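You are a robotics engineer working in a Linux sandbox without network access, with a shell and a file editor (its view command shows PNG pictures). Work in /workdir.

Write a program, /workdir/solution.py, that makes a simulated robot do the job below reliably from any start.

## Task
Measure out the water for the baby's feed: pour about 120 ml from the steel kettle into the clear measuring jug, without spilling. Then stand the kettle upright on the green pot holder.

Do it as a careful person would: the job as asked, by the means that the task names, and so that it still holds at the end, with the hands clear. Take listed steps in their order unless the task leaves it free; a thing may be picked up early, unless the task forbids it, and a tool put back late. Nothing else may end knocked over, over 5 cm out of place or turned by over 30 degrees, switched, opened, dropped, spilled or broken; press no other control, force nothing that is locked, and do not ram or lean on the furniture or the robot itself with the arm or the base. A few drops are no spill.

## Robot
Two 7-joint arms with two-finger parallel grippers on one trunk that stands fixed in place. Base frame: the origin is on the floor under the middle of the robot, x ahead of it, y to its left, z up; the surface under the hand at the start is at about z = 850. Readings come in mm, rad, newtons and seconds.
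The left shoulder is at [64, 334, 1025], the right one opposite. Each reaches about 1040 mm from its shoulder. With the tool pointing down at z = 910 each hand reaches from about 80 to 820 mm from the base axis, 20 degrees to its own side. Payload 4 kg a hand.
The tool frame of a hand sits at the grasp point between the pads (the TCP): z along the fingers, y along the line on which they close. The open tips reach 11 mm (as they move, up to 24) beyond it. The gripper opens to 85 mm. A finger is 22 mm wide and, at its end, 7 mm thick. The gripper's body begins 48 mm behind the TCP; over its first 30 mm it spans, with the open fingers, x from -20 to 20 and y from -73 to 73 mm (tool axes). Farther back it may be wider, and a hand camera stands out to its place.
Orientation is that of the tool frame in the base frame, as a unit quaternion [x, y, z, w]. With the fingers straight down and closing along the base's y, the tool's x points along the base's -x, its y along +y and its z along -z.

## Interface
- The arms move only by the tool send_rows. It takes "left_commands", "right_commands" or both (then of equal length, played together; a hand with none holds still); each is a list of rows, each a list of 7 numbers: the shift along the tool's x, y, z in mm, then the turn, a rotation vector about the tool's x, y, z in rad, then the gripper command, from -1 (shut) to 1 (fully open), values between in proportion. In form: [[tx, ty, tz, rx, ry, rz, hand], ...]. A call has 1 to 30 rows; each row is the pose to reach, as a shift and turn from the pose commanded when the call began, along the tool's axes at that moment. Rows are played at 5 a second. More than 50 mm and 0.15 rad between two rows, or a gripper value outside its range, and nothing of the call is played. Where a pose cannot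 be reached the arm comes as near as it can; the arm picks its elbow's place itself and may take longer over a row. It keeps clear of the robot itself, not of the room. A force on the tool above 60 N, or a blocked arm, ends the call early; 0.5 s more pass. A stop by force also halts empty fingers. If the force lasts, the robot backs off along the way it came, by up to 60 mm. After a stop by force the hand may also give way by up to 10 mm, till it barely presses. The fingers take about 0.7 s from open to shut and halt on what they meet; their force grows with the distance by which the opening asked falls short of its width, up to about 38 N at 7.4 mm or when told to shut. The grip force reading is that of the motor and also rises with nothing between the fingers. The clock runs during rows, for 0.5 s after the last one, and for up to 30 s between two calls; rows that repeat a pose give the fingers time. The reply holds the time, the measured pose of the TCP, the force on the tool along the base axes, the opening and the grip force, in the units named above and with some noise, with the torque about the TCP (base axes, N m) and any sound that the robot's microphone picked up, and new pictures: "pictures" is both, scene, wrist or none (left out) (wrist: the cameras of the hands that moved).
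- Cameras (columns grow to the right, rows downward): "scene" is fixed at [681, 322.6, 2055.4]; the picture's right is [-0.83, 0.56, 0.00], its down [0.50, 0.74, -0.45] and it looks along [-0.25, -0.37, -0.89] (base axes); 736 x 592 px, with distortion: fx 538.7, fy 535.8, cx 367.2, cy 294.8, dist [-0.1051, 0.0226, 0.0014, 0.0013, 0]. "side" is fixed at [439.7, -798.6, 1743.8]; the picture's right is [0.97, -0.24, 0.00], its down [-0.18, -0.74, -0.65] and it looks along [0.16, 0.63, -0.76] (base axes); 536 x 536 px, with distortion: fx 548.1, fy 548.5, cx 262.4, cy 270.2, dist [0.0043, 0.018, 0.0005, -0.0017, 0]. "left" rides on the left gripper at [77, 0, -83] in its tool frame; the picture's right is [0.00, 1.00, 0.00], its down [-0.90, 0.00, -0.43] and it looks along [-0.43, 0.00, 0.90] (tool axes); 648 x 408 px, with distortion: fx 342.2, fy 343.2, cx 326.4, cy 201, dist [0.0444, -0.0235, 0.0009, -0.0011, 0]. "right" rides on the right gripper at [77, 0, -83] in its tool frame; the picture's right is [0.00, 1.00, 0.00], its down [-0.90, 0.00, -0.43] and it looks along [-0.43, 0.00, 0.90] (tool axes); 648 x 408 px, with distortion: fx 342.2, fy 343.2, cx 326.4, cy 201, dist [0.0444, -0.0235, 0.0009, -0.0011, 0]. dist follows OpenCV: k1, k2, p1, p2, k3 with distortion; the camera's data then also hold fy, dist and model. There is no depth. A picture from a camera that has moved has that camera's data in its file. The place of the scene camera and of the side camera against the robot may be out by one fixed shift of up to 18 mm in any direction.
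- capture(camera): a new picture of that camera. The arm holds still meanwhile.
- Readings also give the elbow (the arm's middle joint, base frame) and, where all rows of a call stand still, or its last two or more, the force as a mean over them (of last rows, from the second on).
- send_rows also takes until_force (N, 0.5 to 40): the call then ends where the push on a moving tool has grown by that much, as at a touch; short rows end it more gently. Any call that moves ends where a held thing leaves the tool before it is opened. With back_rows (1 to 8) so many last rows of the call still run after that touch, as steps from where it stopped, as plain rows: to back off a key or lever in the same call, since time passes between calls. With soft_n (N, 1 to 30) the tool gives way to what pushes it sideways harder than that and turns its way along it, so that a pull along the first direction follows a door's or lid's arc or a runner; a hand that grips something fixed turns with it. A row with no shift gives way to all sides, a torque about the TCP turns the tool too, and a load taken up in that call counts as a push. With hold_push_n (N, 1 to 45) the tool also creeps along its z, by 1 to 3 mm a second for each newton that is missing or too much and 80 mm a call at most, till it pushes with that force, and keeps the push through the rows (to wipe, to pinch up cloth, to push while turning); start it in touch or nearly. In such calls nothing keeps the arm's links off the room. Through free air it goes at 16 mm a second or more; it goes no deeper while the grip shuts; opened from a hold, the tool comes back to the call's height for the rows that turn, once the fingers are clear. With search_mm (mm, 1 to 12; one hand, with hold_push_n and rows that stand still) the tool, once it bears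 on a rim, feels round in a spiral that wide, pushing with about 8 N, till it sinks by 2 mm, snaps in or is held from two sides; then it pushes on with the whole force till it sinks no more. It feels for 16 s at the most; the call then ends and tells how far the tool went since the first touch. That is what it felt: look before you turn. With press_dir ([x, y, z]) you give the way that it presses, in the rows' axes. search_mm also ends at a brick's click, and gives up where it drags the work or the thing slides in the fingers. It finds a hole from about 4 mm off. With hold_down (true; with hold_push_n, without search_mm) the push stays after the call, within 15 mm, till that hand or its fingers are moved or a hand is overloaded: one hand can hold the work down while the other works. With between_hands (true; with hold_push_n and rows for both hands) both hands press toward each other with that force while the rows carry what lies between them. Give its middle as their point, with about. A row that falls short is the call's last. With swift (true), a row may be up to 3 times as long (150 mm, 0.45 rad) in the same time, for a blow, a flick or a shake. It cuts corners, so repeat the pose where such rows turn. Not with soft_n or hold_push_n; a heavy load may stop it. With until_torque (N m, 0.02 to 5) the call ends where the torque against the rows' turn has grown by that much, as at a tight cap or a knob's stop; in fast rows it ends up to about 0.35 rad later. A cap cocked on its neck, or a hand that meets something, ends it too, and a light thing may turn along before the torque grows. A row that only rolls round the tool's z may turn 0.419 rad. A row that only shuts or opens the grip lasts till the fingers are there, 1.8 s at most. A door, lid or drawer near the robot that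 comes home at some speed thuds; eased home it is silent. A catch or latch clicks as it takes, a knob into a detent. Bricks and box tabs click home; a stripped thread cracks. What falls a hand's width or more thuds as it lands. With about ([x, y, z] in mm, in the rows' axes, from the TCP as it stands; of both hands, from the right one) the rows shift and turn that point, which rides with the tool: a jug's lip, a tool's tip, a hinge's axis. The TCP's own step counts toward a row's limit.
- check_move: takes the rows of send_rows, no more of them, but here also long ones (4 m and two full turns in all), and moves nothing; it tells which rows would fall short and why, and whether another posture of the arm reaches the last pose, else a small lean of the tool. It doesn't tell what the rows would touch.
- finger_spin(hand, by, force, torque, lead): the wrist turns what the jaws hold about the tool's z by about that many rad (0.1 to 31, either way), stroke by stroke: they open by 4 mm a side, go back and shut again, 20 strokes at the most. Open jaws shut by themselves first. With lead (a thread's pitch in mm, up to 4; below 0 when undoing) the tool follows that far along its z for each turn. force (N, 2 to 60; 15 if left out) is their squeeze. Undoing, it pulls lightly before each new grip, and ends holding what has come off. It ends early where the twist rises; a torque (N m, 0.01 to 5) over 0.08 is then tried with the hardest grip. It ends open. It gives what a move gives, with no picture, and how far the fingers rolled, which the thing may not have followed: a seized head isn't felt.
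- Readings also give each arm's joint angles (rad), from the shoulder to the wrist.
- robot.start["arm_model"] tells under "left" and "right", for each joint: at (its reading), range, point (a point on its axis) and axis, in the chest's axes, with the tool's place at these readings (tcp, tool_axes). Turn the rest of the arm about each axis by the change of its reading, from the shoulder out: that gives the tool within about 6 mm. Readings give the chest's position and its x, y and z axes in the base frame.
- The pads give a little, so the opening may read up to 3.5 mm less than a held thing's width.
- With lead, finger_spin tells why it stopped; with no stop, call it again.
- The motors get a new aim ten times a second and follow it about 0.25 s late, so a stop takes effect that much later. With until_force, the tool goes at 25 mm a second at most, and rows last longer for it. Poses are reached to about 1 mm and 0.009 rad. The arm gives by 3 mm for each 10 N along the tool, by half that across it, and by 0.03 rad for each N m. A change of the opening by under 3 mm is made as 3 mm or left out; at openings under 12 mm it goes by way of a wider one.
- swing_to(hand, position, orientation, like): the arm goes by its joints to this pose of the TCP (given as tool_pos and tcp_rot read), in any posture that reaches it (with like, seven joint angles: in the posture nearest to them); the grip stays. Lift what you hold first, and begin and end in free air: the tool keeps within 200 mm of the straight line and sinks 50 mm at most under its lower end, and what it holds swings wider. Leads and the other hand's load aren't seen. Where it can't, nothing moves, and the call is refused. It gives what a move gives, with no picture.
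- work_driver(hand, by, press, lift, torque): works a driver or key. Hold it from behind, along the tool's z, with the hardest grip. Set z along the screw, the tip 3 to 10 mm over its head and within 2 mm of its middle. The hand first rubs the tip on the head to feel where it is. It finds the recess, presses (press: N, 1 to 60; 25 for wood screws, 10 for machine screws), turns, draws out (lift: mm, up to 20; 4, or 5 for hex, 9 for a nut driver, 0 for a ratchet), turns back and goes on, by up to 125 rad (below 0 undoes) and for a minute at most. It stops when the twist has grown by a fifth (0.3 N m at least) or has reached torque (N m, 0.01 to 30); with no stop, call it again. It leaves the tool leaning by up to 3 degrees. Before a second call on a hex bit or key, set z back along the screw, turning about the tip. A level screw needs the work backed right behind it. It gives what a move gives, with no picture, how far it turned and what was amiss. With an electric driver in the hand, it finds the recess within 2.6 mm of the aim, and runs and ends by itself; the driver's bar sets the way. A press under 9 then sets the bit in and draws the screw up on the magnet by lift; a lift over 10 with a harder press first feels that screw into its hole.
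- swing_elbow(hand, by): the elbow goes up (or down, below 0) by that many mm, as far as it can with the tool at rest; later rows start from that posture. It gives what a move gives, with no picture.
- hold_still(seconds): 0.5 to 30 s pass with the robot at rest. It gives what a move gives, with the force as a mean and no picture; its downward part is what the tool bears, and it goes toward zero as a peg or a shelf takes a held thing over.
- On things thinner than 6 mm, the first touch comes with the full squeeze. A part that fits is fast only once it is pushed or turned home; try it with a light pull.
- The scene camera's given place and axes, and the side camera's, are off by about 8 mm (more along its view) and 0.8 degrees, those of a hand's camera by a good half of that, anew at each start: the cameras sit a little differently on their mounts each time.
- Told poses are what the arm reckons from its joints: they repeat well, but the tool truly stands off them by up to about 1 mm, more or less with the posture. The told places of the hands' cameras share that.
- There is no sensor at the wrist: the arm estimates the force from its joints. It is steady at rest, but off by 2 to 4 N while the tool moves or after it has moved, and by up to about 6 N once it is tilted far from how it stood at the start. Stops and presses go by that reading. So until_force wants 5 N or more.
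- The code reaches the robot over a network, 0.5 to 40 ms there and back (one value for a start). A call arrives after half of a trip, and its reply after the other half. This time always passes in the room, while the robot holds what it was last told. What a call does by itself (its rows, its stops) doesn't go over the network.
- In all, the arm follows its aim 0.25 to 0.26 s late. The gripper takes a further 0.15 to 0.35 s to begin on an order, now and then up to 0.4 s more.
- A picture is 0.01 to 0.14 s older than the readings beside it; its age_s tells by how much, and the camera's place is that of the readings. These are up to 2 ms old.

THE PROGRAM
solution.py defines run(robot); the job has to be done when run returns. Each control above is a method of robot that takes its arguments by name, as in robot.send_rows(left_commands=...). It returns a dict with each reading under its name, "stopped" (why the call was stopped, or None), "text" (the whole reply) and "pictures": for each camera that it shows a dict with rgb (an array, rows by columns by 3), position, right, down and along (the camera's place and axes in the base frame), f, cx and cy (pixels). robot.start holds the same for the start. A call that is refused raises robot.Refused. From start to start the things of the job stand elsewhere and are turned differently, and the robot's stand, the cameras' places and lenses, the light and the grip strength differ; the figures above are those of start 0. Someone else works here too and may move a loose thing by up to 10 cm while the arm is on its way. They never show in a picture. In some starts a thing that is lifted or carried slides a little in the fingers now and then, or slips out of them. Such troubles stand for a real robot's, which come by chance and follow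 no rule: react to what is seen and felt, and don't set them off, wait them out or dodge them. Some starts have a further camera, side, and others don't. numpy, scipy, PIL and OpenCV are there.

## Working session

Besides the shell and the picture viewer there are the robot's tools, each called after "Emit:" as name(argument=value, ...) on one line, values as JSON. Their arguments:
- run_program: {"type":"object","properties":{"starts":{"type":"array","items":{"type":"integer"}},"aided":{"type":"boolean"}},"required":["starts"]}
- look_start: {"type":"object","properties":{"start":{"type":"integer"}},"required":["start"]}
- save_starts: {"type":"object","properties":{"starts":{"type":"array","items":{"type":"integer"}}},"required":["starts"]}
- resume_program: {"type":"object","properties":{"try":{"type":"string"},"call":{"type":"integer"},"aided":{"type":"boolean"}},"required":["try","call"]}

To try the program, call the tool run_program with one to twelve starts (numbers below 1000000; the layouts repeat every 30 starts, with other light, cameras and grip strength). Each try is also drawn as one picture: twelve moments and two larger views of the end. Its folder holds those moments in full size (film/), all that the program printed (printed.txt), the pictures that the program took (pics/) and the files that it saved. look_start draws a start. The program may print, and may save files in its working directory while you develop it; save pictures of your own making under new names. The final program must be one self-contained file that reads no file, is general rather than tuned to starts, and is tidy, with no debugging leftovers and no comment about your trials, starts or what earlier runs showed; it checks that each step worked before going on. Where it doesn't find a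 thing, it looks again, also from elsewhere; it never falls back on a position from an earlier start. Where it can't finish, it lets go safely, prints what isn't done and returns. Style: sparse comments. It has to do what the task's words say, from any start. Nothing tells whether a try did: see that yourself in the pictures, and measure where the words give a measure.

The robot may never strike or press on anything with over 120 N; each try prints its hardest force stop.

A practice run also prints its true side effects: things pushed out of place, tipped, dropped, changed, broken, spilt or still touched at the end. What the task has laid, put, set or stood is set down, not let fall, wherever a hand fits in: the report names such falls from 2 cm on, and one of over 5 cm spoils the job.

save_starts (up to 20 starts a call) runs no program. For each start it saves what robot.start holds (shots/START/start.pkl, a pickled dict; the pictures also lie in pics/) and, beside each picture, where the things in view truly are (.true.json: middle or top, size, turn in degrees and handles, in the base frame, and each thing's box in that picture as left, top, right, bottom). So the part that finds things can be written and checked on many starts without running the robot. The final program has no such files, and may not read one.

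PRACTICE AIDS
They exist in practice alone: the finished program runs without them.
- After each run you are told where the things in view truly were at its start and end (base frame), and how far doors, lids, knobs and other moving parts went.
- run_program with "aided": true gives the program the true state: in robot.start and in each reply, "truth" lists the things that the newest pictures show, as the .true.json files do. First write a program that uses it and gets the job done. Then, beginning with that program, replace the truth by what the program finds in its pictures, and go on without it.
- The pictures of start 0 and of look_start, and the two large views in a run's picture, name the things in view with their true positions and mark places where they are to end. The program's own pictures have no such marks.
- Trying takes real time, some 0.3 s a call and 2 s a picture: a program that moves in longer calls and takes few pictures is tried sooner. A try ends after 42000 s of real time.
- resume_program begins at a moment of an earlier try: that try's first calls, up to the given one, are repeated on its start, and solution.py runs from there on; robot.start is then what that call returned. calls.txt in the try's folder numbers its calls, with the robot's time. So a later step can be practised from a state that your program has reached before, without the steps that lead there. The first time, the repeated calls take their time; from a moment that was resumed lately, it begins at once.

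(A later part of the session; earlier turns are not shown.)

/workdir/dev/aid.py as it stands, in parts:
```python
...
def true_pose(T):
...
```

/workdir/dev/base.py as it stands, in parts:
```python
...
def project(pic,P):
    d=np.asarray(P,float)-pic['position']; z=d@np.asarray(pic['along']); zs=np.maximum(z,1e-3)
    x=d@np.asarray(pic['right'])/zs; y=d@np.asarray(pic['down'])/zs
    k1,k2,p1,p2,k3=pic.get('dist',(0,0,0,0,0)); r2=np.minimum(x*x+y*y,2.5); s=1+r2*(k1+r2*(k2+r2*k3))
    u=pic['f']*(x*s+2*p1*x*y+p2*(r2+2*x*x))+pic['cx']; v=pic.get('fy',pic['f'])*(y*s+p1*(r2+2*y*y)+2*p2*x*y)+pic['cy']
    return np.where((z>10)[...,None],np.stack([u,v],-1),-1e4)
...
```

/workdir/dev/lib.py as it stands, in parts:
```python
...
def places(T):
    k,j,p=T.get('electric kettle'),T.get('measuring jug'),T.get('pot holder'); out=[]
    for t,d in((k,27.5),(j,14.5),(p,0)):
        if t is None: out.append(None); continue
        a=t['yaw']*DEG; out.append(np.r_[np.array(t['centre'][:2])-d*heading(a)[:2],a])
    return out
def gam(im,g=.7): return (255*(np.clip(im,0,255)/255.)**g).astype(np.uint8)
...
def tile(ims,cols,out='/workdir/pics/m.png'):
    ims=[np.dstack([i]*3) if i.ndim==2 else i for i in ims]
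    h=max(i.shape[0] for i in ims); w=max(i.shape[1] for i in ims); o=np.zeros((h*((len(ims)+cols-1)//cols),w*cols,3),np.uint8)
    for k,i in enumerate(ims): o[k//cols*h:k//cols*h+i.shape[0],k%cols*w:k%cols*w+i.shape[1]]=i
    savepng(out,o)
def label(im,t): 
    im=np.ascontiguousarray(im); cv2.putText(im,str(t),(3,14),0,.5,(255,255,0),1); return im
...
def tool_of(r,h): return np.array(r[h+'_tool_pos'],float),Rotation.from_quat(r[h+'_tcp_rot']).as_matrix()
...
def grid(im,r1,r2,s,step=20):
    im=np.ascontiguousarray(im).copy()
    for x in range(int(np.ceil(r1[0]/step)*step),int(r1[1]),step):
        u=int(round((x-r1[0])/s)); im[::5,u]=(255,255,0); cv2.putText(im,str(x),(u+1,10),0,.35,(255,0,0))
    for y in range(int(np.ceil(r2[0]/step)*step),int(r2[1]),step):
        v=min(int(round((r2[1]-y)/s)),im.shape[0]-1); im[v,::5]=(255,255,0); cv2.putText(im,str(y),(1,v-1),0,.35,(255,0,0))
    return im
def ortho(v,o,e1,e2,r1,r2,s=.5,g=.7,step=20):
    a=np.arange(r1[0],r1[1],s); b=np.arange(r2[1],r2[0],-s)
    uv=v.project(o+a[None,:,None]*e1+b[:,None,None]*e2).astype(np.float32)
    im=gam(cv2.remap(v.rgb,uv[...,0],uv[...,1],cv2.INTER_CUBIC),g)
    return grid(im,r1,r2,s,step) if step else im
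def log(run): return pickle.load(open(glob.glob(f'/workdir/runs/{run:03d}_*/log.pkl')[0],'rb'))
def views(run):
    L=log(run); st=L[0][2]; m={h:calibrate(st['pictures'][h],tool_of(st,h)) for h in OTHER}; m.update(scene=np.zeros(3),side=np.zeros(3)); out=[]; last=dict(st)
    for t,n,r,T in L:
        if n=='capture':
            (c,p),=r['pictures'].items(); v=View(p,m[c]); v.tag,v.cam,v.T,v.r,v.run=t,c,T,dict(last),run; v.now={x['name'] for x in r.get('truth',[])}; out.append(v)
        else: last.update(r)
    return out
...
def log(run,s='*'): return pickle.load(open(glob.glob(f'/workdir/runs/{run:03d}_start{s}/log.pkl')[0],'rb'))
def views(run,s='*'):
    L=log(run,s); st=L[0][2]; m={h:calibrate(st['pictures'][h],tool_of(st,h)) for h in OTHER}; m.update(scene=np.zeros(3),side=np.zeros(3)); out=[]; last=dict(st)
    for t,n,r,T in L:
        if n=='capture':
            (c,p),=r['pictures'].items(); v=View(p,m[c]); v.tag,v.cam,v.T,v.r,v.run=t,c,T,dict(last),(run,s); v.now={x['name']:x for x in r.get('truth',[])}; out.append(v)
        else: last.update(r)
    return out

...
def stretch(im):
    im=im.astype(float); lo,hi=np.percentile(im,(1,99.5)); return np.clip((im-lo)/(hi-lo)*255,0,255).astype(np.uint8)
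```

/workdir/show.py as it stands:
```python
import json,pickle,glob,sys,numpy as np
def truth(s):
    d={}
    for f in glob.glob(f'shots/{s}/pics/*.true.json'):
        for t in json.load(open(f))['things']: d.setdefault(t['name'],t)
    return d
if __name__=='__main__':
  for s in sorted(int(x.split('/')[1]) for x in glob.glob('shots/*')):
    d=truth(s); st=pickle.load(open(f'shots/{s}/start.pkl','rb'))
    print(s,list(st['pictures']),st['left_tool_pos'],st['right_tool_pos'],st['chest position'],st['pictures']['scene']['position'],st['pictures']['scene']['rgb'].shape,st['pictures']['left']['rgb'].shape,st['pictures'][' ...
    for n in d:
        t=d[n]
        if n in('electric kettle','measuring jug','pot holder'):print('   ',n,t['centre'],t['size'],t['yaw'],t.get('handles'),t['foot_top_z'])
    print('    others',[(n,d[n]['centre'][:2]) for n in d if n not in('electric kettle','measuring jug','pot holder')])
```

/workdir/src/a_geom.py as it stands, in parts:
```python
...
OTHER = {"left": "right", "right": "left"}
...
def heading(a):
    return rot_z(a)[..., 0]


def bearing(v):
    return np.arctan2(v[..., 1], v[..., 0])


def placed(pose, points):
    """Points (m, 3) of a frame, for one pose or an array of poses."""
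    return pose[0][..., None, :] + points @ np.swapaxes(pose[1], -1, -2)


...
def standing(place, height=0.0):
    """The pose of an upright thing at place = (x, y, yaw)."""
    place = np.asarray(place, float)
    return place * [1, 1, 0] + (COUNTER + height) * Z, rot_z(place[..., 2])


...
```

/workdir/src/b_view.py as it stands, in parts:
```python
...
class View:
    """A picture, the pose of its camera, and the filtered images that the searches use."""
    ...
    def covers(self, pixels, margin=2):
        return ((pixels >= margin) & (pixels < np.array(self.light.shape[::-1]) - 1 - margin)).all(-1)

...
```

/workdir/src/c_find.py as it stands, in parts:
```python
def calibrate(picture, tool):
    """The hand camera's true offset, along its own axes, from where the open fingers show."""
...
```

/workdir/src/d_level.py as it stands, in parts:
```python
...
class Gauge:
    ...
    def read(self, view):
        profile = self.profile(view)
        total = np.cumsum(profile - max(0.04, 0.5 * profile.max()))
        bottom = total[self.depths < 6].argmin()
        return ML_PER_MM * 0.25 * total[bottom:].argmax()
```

View /workdir/pics/m.png

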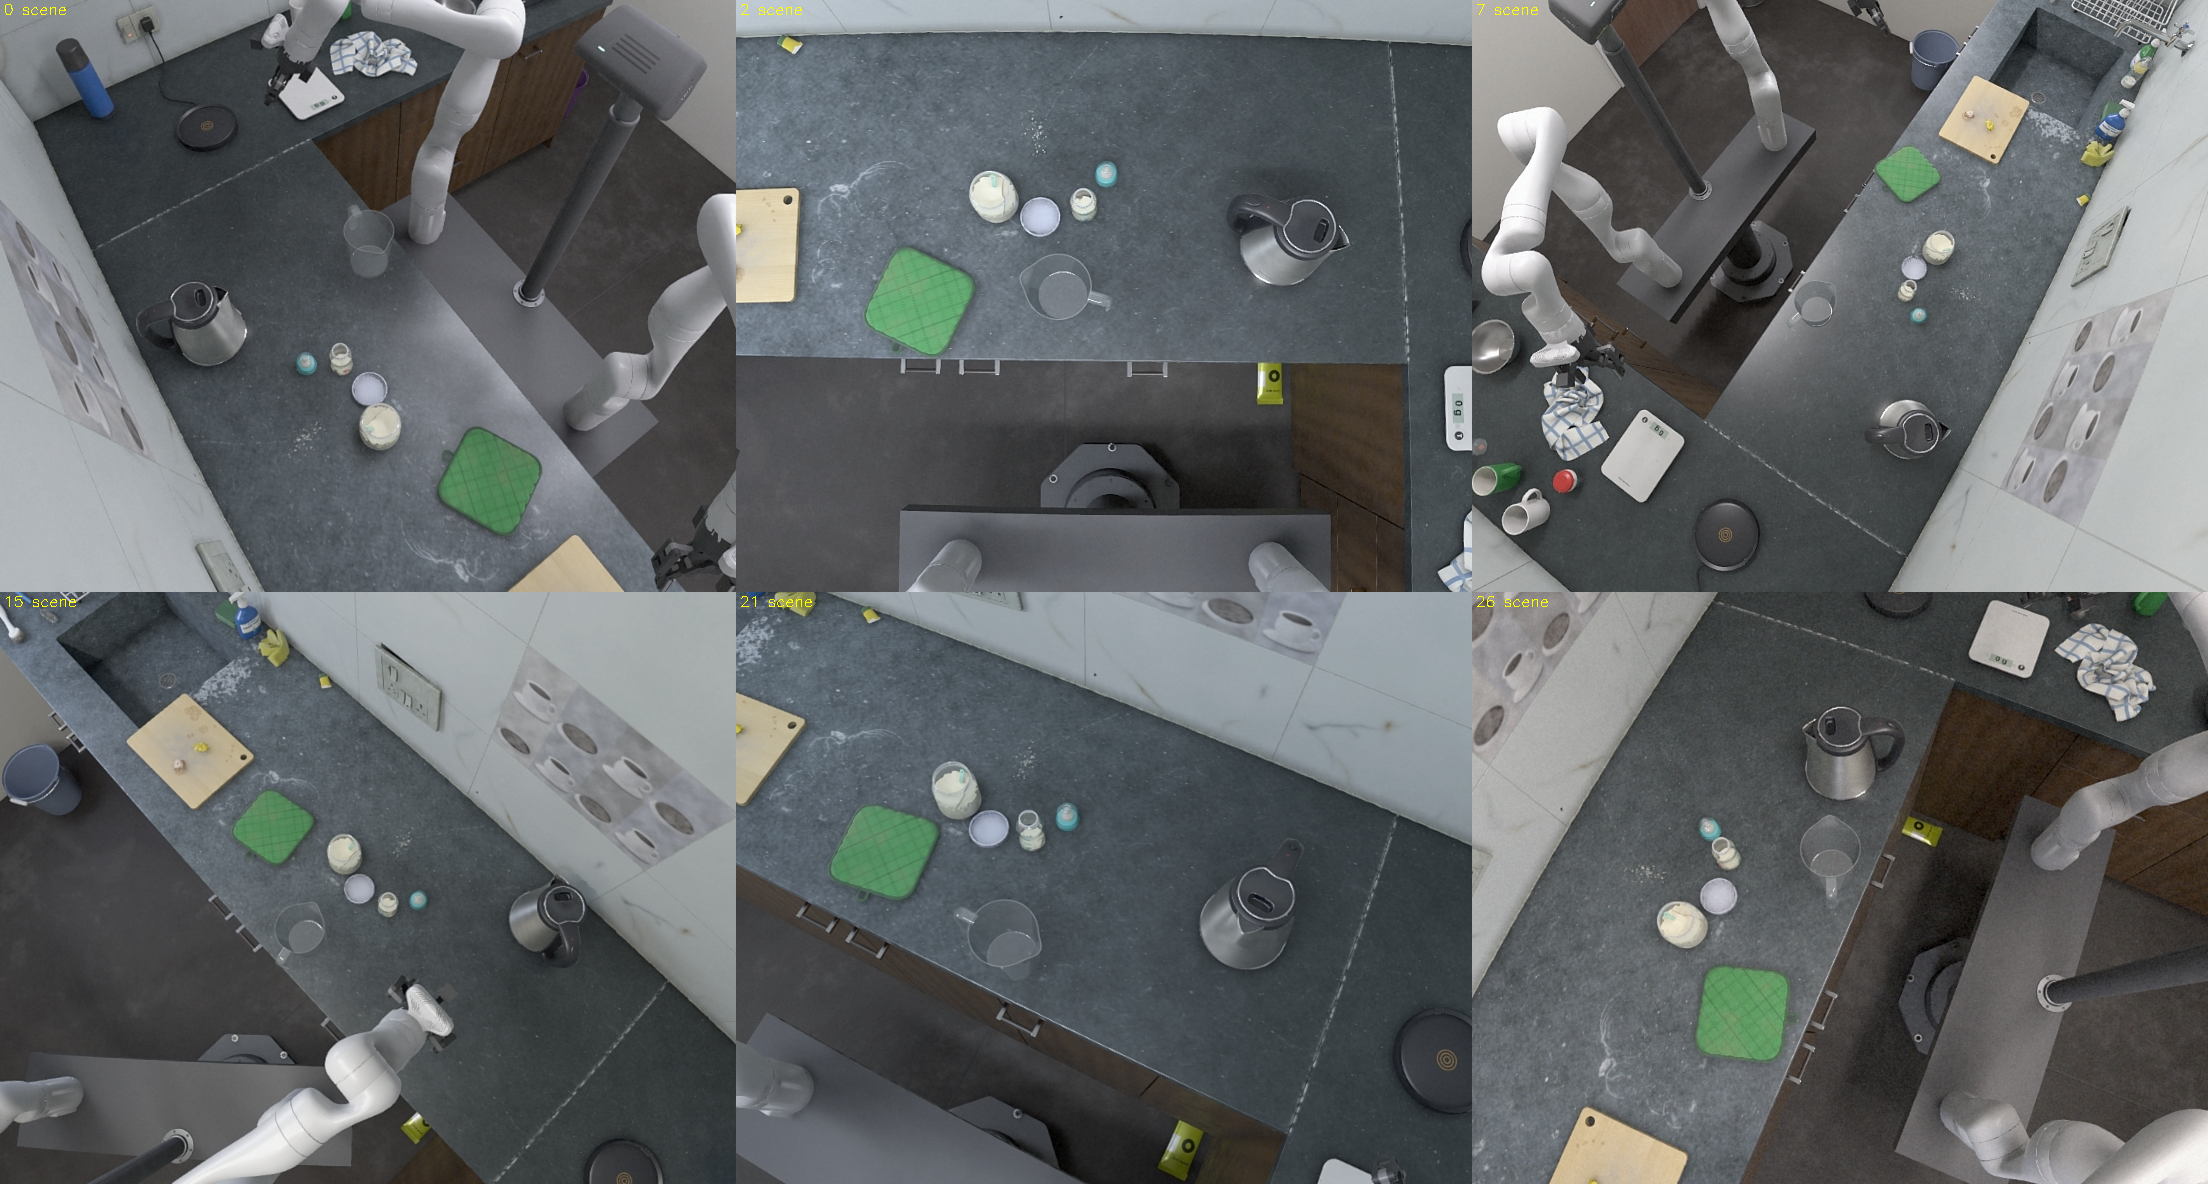

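```bash
cd /workdir; export OMP_NUM_THREADS=1; cat > /tmp/a.py <<'E'
exec(open('/workdir/dev/lib.py').read())
ims=[]
for s in (0,2,15):
    V=views(20,s)
    print(s,[(v.tag,v.cam) for v in V if v.tag not in('seek','sip')])
    for t in ('jug','kettle','hover','pre','left','lifted','watch','empty','above'):
        v=[v for v in V if v.tag==t and v.cam!='scene']
        if v: ims.append(label(gam(v[-1].rgb),f'{s} {t}'))
tile([cv2.resize(i,None,fx=.75,fy=.75,interpolation=cv2.INTER_AREA) for i in ims],4)
E
python /tmp/a.py
```

```text
0 [('', 'scene'), ('scene', 'scene'), ('holder', 'left'), ('jug', 'right'), ('kettle', 'right'), ('hover', 'right'), ('pre', 'right'), ('left', 'right'), ('hover', 'right'), ('pre', 'right'), ('lifted', 'right'), ('watch', 'left'), ('empty', 'left'), ('dry', 'left'), ('poured', 'left'), ('own_poured', 'right'), ('above', 'left'), ('above', 'scene'), ('touch', 'left'), ('left', 'right'), ('end', 'left')]
2 [('', 'scene'), ('scene', 'scene'), ('holder', 'left'), ('jug', 'left'), ('kettle', 'right'), ('hover', 'right'), ('pre', 'right'), ('lifted', 'right'), ('watch', 'left'), ('empty', 'left'), ('dry', 'left'), ('poured', 'left'), ('own_poured', 'right'), ('above', 'scene'), ('touch', 'scene'), ('left', 'right'), ('hover', 'left'), ('pre', 'left'), ('lifted', 'left'), ('above', 'right'), ('above', 'scene'), ('touch', 'right'), ('left', 'left'), ('end', 'right')]
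15 [('', 'scene'), ('scene', 'scene'), ('holder', 'right'), ('jug', 'right'), ('kettle', 'right'), ('hover', 'right'), ('pre', 'right'), ('lifted', 'right'), ('watch', 'left'), ('empty', 'left'), ('dry', 'left'), ('poured', 'left'), ('own_poured', 'right'), ('above', 'left'), ('above', 'scene'), ('touch', 'left'), ('left', 'right'), ('end', 'left')]
```

View /workdir/pics/m.png

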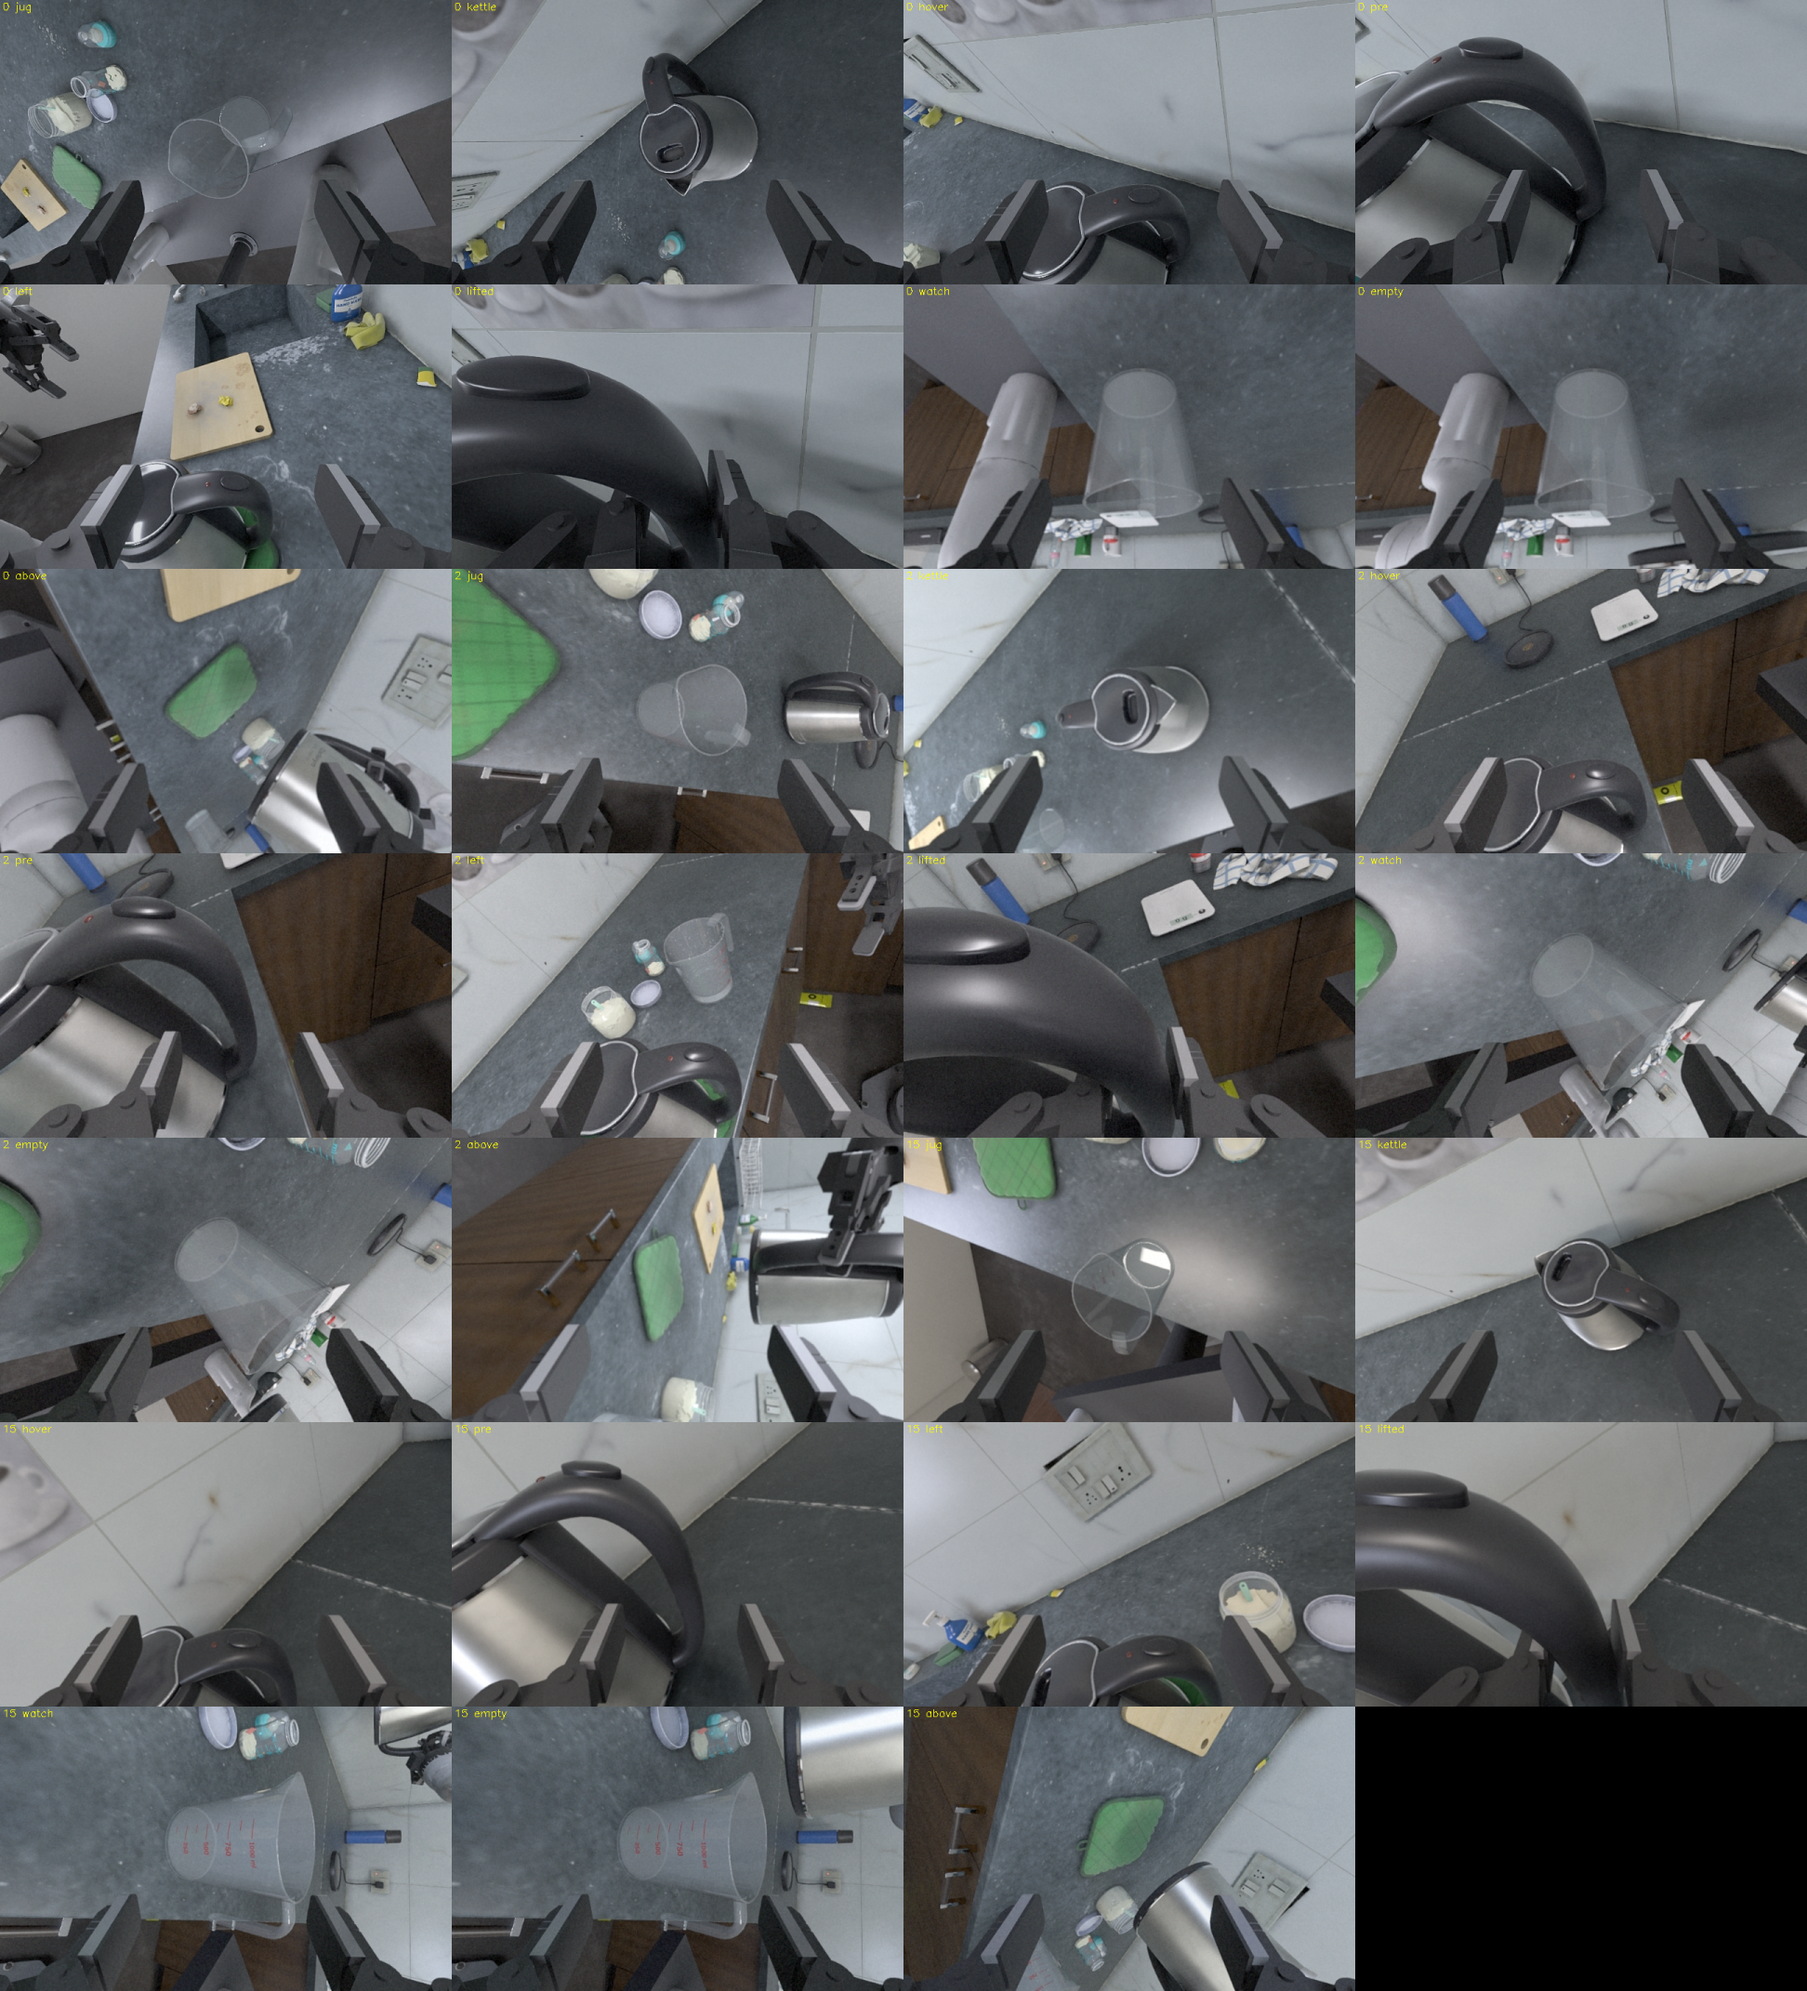

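```bash
cd /workdir; export OMP_NUM_THREADS=1; cat > /tmp/cache.py <<'E'
exec(open('/workdir/dev/lib.py').read())
import os
os.makedirs('/tmp/c',exist_ok=True)
for run,s in [(int(a.split(':')[0]),int(a.split(':')[1])) for a in sys.argv[1:]]:
    L=log(run,s); st=L[0][2]
    m={h:calibrate(st['pictures'][h],tool_of(st,h)) for h in OTHER}
    pickle.dump(m,open(f'/workdir/runs/{run:03d}_start{s}/mount.pkl','wb')); print(run,s,m)
E
python /tmp/cache.py 20:0 20:2 20:7 20:15 20:21 20:26 15:9 16:9
python - <<'E'
s=open('/workdir/dev/lib.py').read()
s+='''
def views(run,s='*',tags=None):
    import os
    d=glob.glob(f'/workdir/runs/{run:03d}_start{s}')[0]; L=pickle.load(open(d+'/log.pkl','rb')); st=L[0][2]
    def dec(p):
        if isinstance(p['rgb'],bytes): p['rgb']=cv2.imdecode(np.frombuffer(p['rgb'],np.uint8),1)
        return p
    if not os.path.exists(d+'/mount.pkl'): pickle.dump({h:calibrate(dec(st['pictures'][h]),tool_of(st,h)) for h in OTHER},open(d+'/mount.pkl','wb'))
    m=pickle.load(open(d+'/mount.pkl','rb')); m.update(scene=np.zeros(3),side=np.zeros(3)); out=[]; last=dict(st)
    for t,n,r,T in L:
        if n=='capture':
            if tags and t not in tags: continue
            (c,p),=r['pictures'].items(); v=View(dec(p),m[c]); v.tag,v.cam,v.T,v.r,v.run=t,c,T,dict(last),(run,s); v.now={x['name']:x for x in r.get('truth',[])}; out.append(v)
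        else: last.update(r)
    return out
R20=[(20,s) for s in (0,2,7,15,21,26)]
def allviews(runs,*tags): return [v for r in runs for v in views(*r,tags)]
from scipy.optimize import least_squares
exec(open('/workdir/dev/aid.py').read().split('from scipy.optimize import least_squares')[1].split('def state')[0])
'''
open('/workdir/dev/lib.py','w').write(s)
E
cat > /tmp/a.py <<'E'
exec(open('/workdir/dev/lib.py').read())
ims=[]
for v in allviews(R20,'kettle'):
    k=places(v.T)[0]; o,R=standing(k,185)
    ims.append(label(ortho(v,o,R[:,0],R[:,1],(-90,150),(-70,70),.35,step=20),f'{v.run} {((v.eye-o)@R).round()}'))
    print(v.T['electric kettle']['size'],v.T['measuring jug']['size'],v.T['pot holder']['size'])
tile(ims,2)
E
python /tmp/a.py
```

```text
20 0 {'left': array([-3.69, -4.62, -0.5 ]), 'right': array([ 0.06,  2.38, -0.12])}
20 2 {'left': array([-6.06, -1.81,  4.  ]), 'right': array([ 1.25, -0.06,  3.5 ])}
20 7 {'left': array([ 0.19, -2.5 ,  2.  ]), 'right': array([-2.31,  1.19, -7.5 ])}
20 15 {'left': array([ 0.94, -1.88, -2.  ]), 'right': array([ 0.31, -2.81,  1.88])}
20 21 {'left': array([-3.88, -3.38, -2.  ]), 'right': array([3.19, 2.25, 1.12])}
20 26 {'left': array([-1.44, -0.69, 12.12]), 'right': array([ 1.94,  0.38, -2.75])}
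15 9 {'left': array([-2.81,  1.56,  6.62]), 'right': array([ 4.62,  4.44, -2.  ])}
16 9 {'left': array([-2.81,  1.56,  6.62]), 'right': array([ 4.62,  4.44, -2.  ])}
[220.0, 164.0, 193.0] [173.0, 120.0, 145.0] [182.0, 201.0, 12.0]
[220.0, 164.0, 193.0] [173.0, 120.0, 145.0] [182.0, 201.0, 12.0]
[220.0, 164.0, 193.0] [173.0, 120.0, 145.0] [182.0, 201.0, 12.0]
[220.0, 164.0, 193.0] [173.0, 120.0, 145.0] [182.0, 201.0, 12.0]
[220.0, 164.0, 193.0] [173.0, 120.0, 145.0] [182.0, 201.0, 12.0]
[220.0, 164.0, 193.0] [173.0, 120.0, 145.0] [182.0, 201.0, 12.0]
```

View /workdir/pics/m.png

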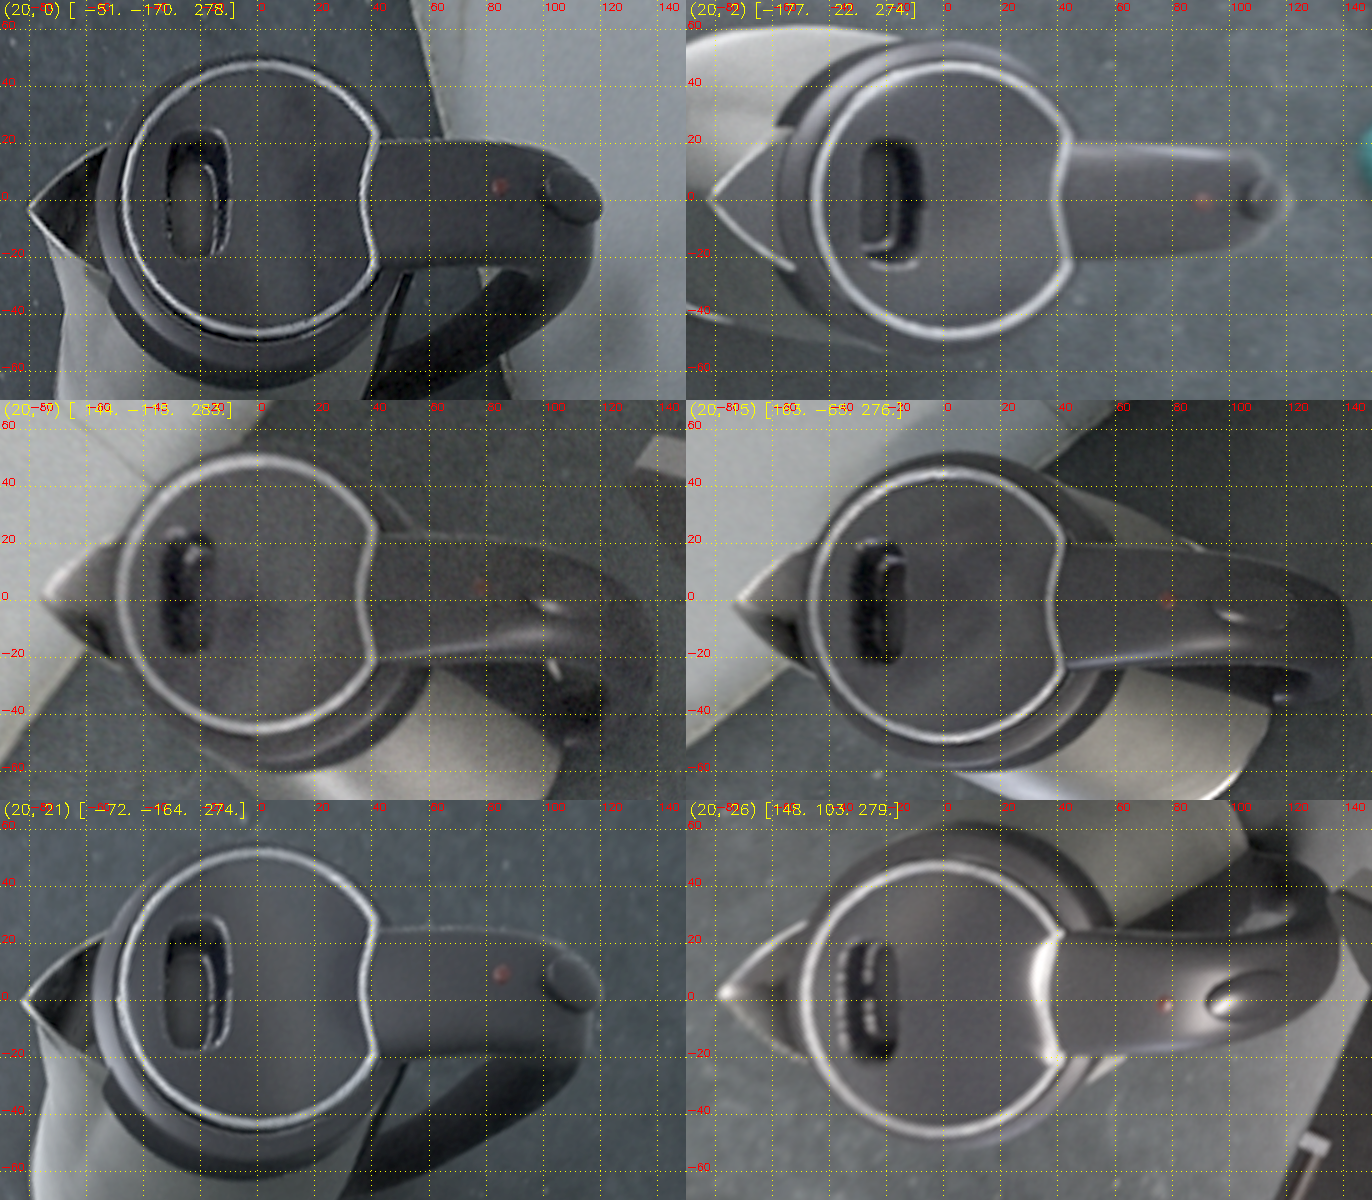

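```bash
cd /workdir; export OMP_NUM_THREADS=1; cat > /tmp/a.py <<'E'
exec(open('/workdir/dev/lib.py').read())
ims=[]
V=allviews(R20+[(15,9),(16,9)],'touch','end','above','jug','pre')
for v in V:
    if 'electric kettle' not in v.now or v.cam=='scene': continue
    P=true_pose(v.T); e=(v.eye-P[0])@P[1]
    ok=v.covers(v.project(placed(P,np.array([[0,0,0],[0,0,185.]])))).all()
    if not ok or v.tag=='pre': continue
    print(v.run,v.tag,e.round())
    if v.tag=='touch': continue
    a=bearing(e); e1=P[1]@heading(a+np.pi/2)
    ims.append(label(ortho(v,P[0],e1,P[1][:,2],(-150,150),(-50,220),.55,step=20),f'{v.run} {v.tag} {e.round()}'))
tile(ims[:12],4)
E
python /tmp/a.py
```

```text
(20, 0) touch [-238.  353.  219.]
(20, 0) end [-222.  340.  271.]
(20, 2) jug [539. 402. 376.]
(20, 2) above [429. 107.  51.]
(20, 2) touch [424. 106. 216.]
(20, 2) end [425. 103. 216.]
(20, 15) touch [-246. -323.  250.]
(20, 15) end [-204. -359.  266.]
(20, 21) jug [-365.  545.  385.]
(20, 21) touch [-410.   95.  249.]
(20, 21) end [-401.   85.  274.]
(20, 26) jug [-119. -443.  373.]
(15, 9) jug [ -19. -522.  376.]
```

View /workdir/pics/m.png

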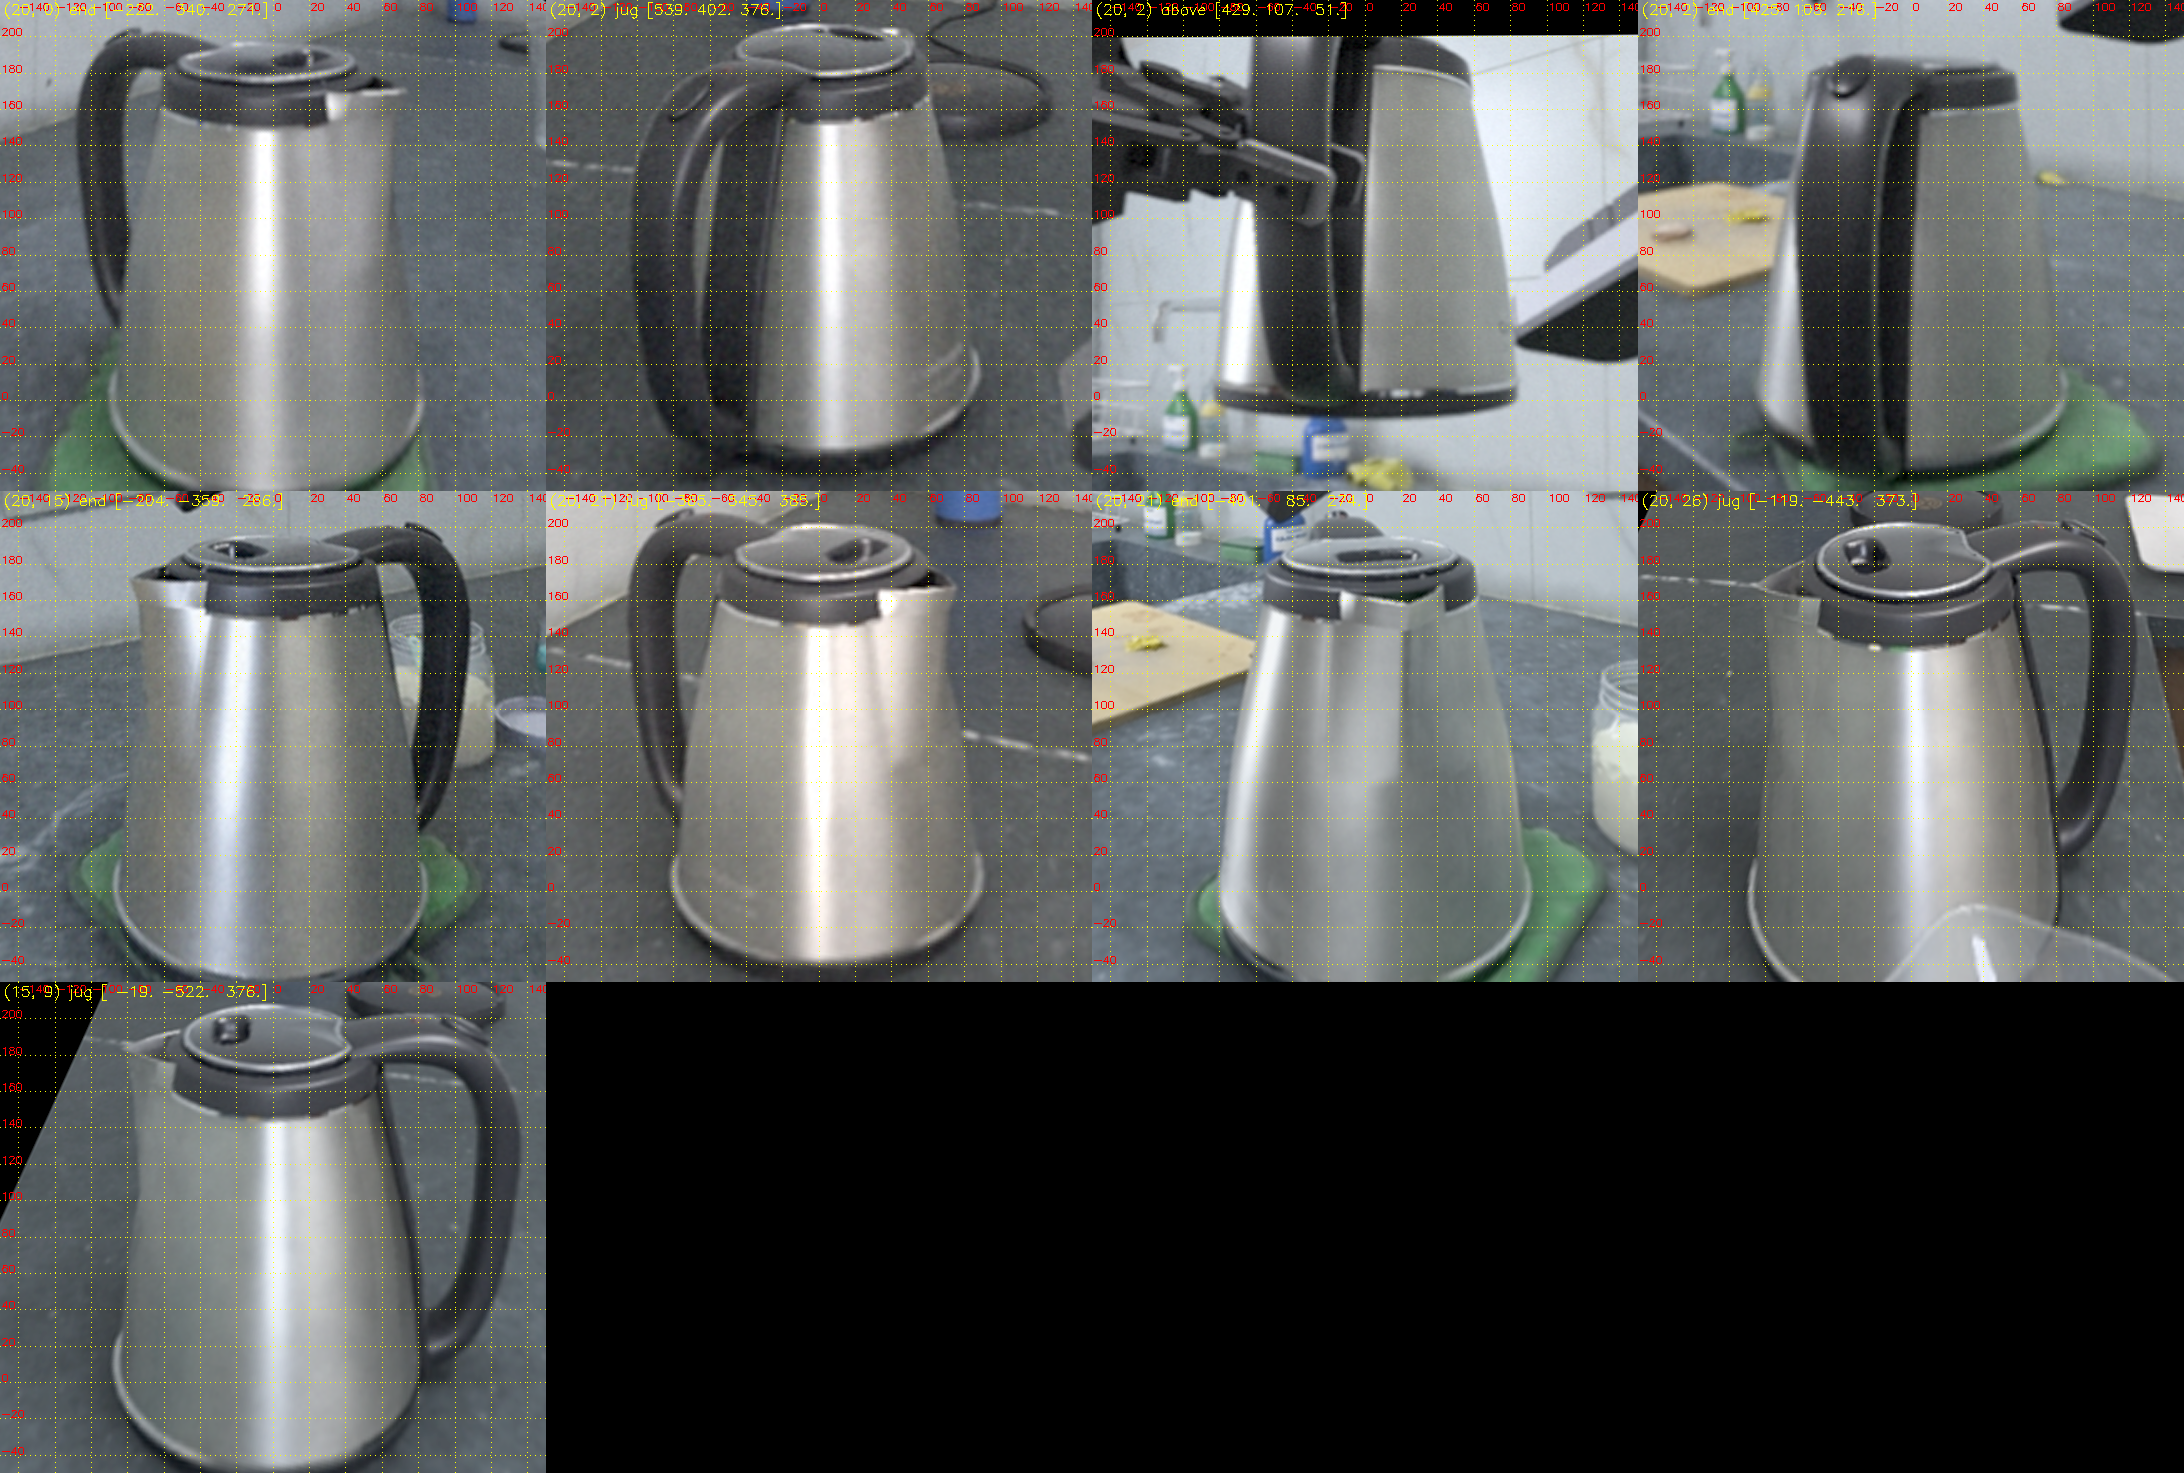

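```bash
cd /workdir; export OMP_NUM_THREADS=1; cat > /tmp/a.py <<'E'
exec(open('/workdir/dev/lib.py').read())
ims=[]
for v in allviews(R20,'jug'):
    k=places(v.T)[1]; o,R=standing(k,145)
    im=stretch(ortho(v,o,R[:,0],R[:,1],(-90,120),(-75,75),.4,step=0,g=1))
    ims.append(label(grid(im,(-90,120),(-75,75),.4),f'{v.run} {((v.eye-o)@R).round()}'))
for v in allviews(R20,'watch'):
    k=places(v.T)[1]; o,R=standing(k,0); e=(v.eye-o)@R; e1=R@heading(bearing(e)+np.pi/2)
    im=stretch(ortho(v,o,e1,Z,(-110,110),(-50,170),.5,step=0,g=1))
    ims.append(label(grid(im,(-110,110),(-50,170),.5),f'{v.run} {e.round()}'))
tile(ims,4)
E
python /tmp/a.py
```

```text
(no output)
```

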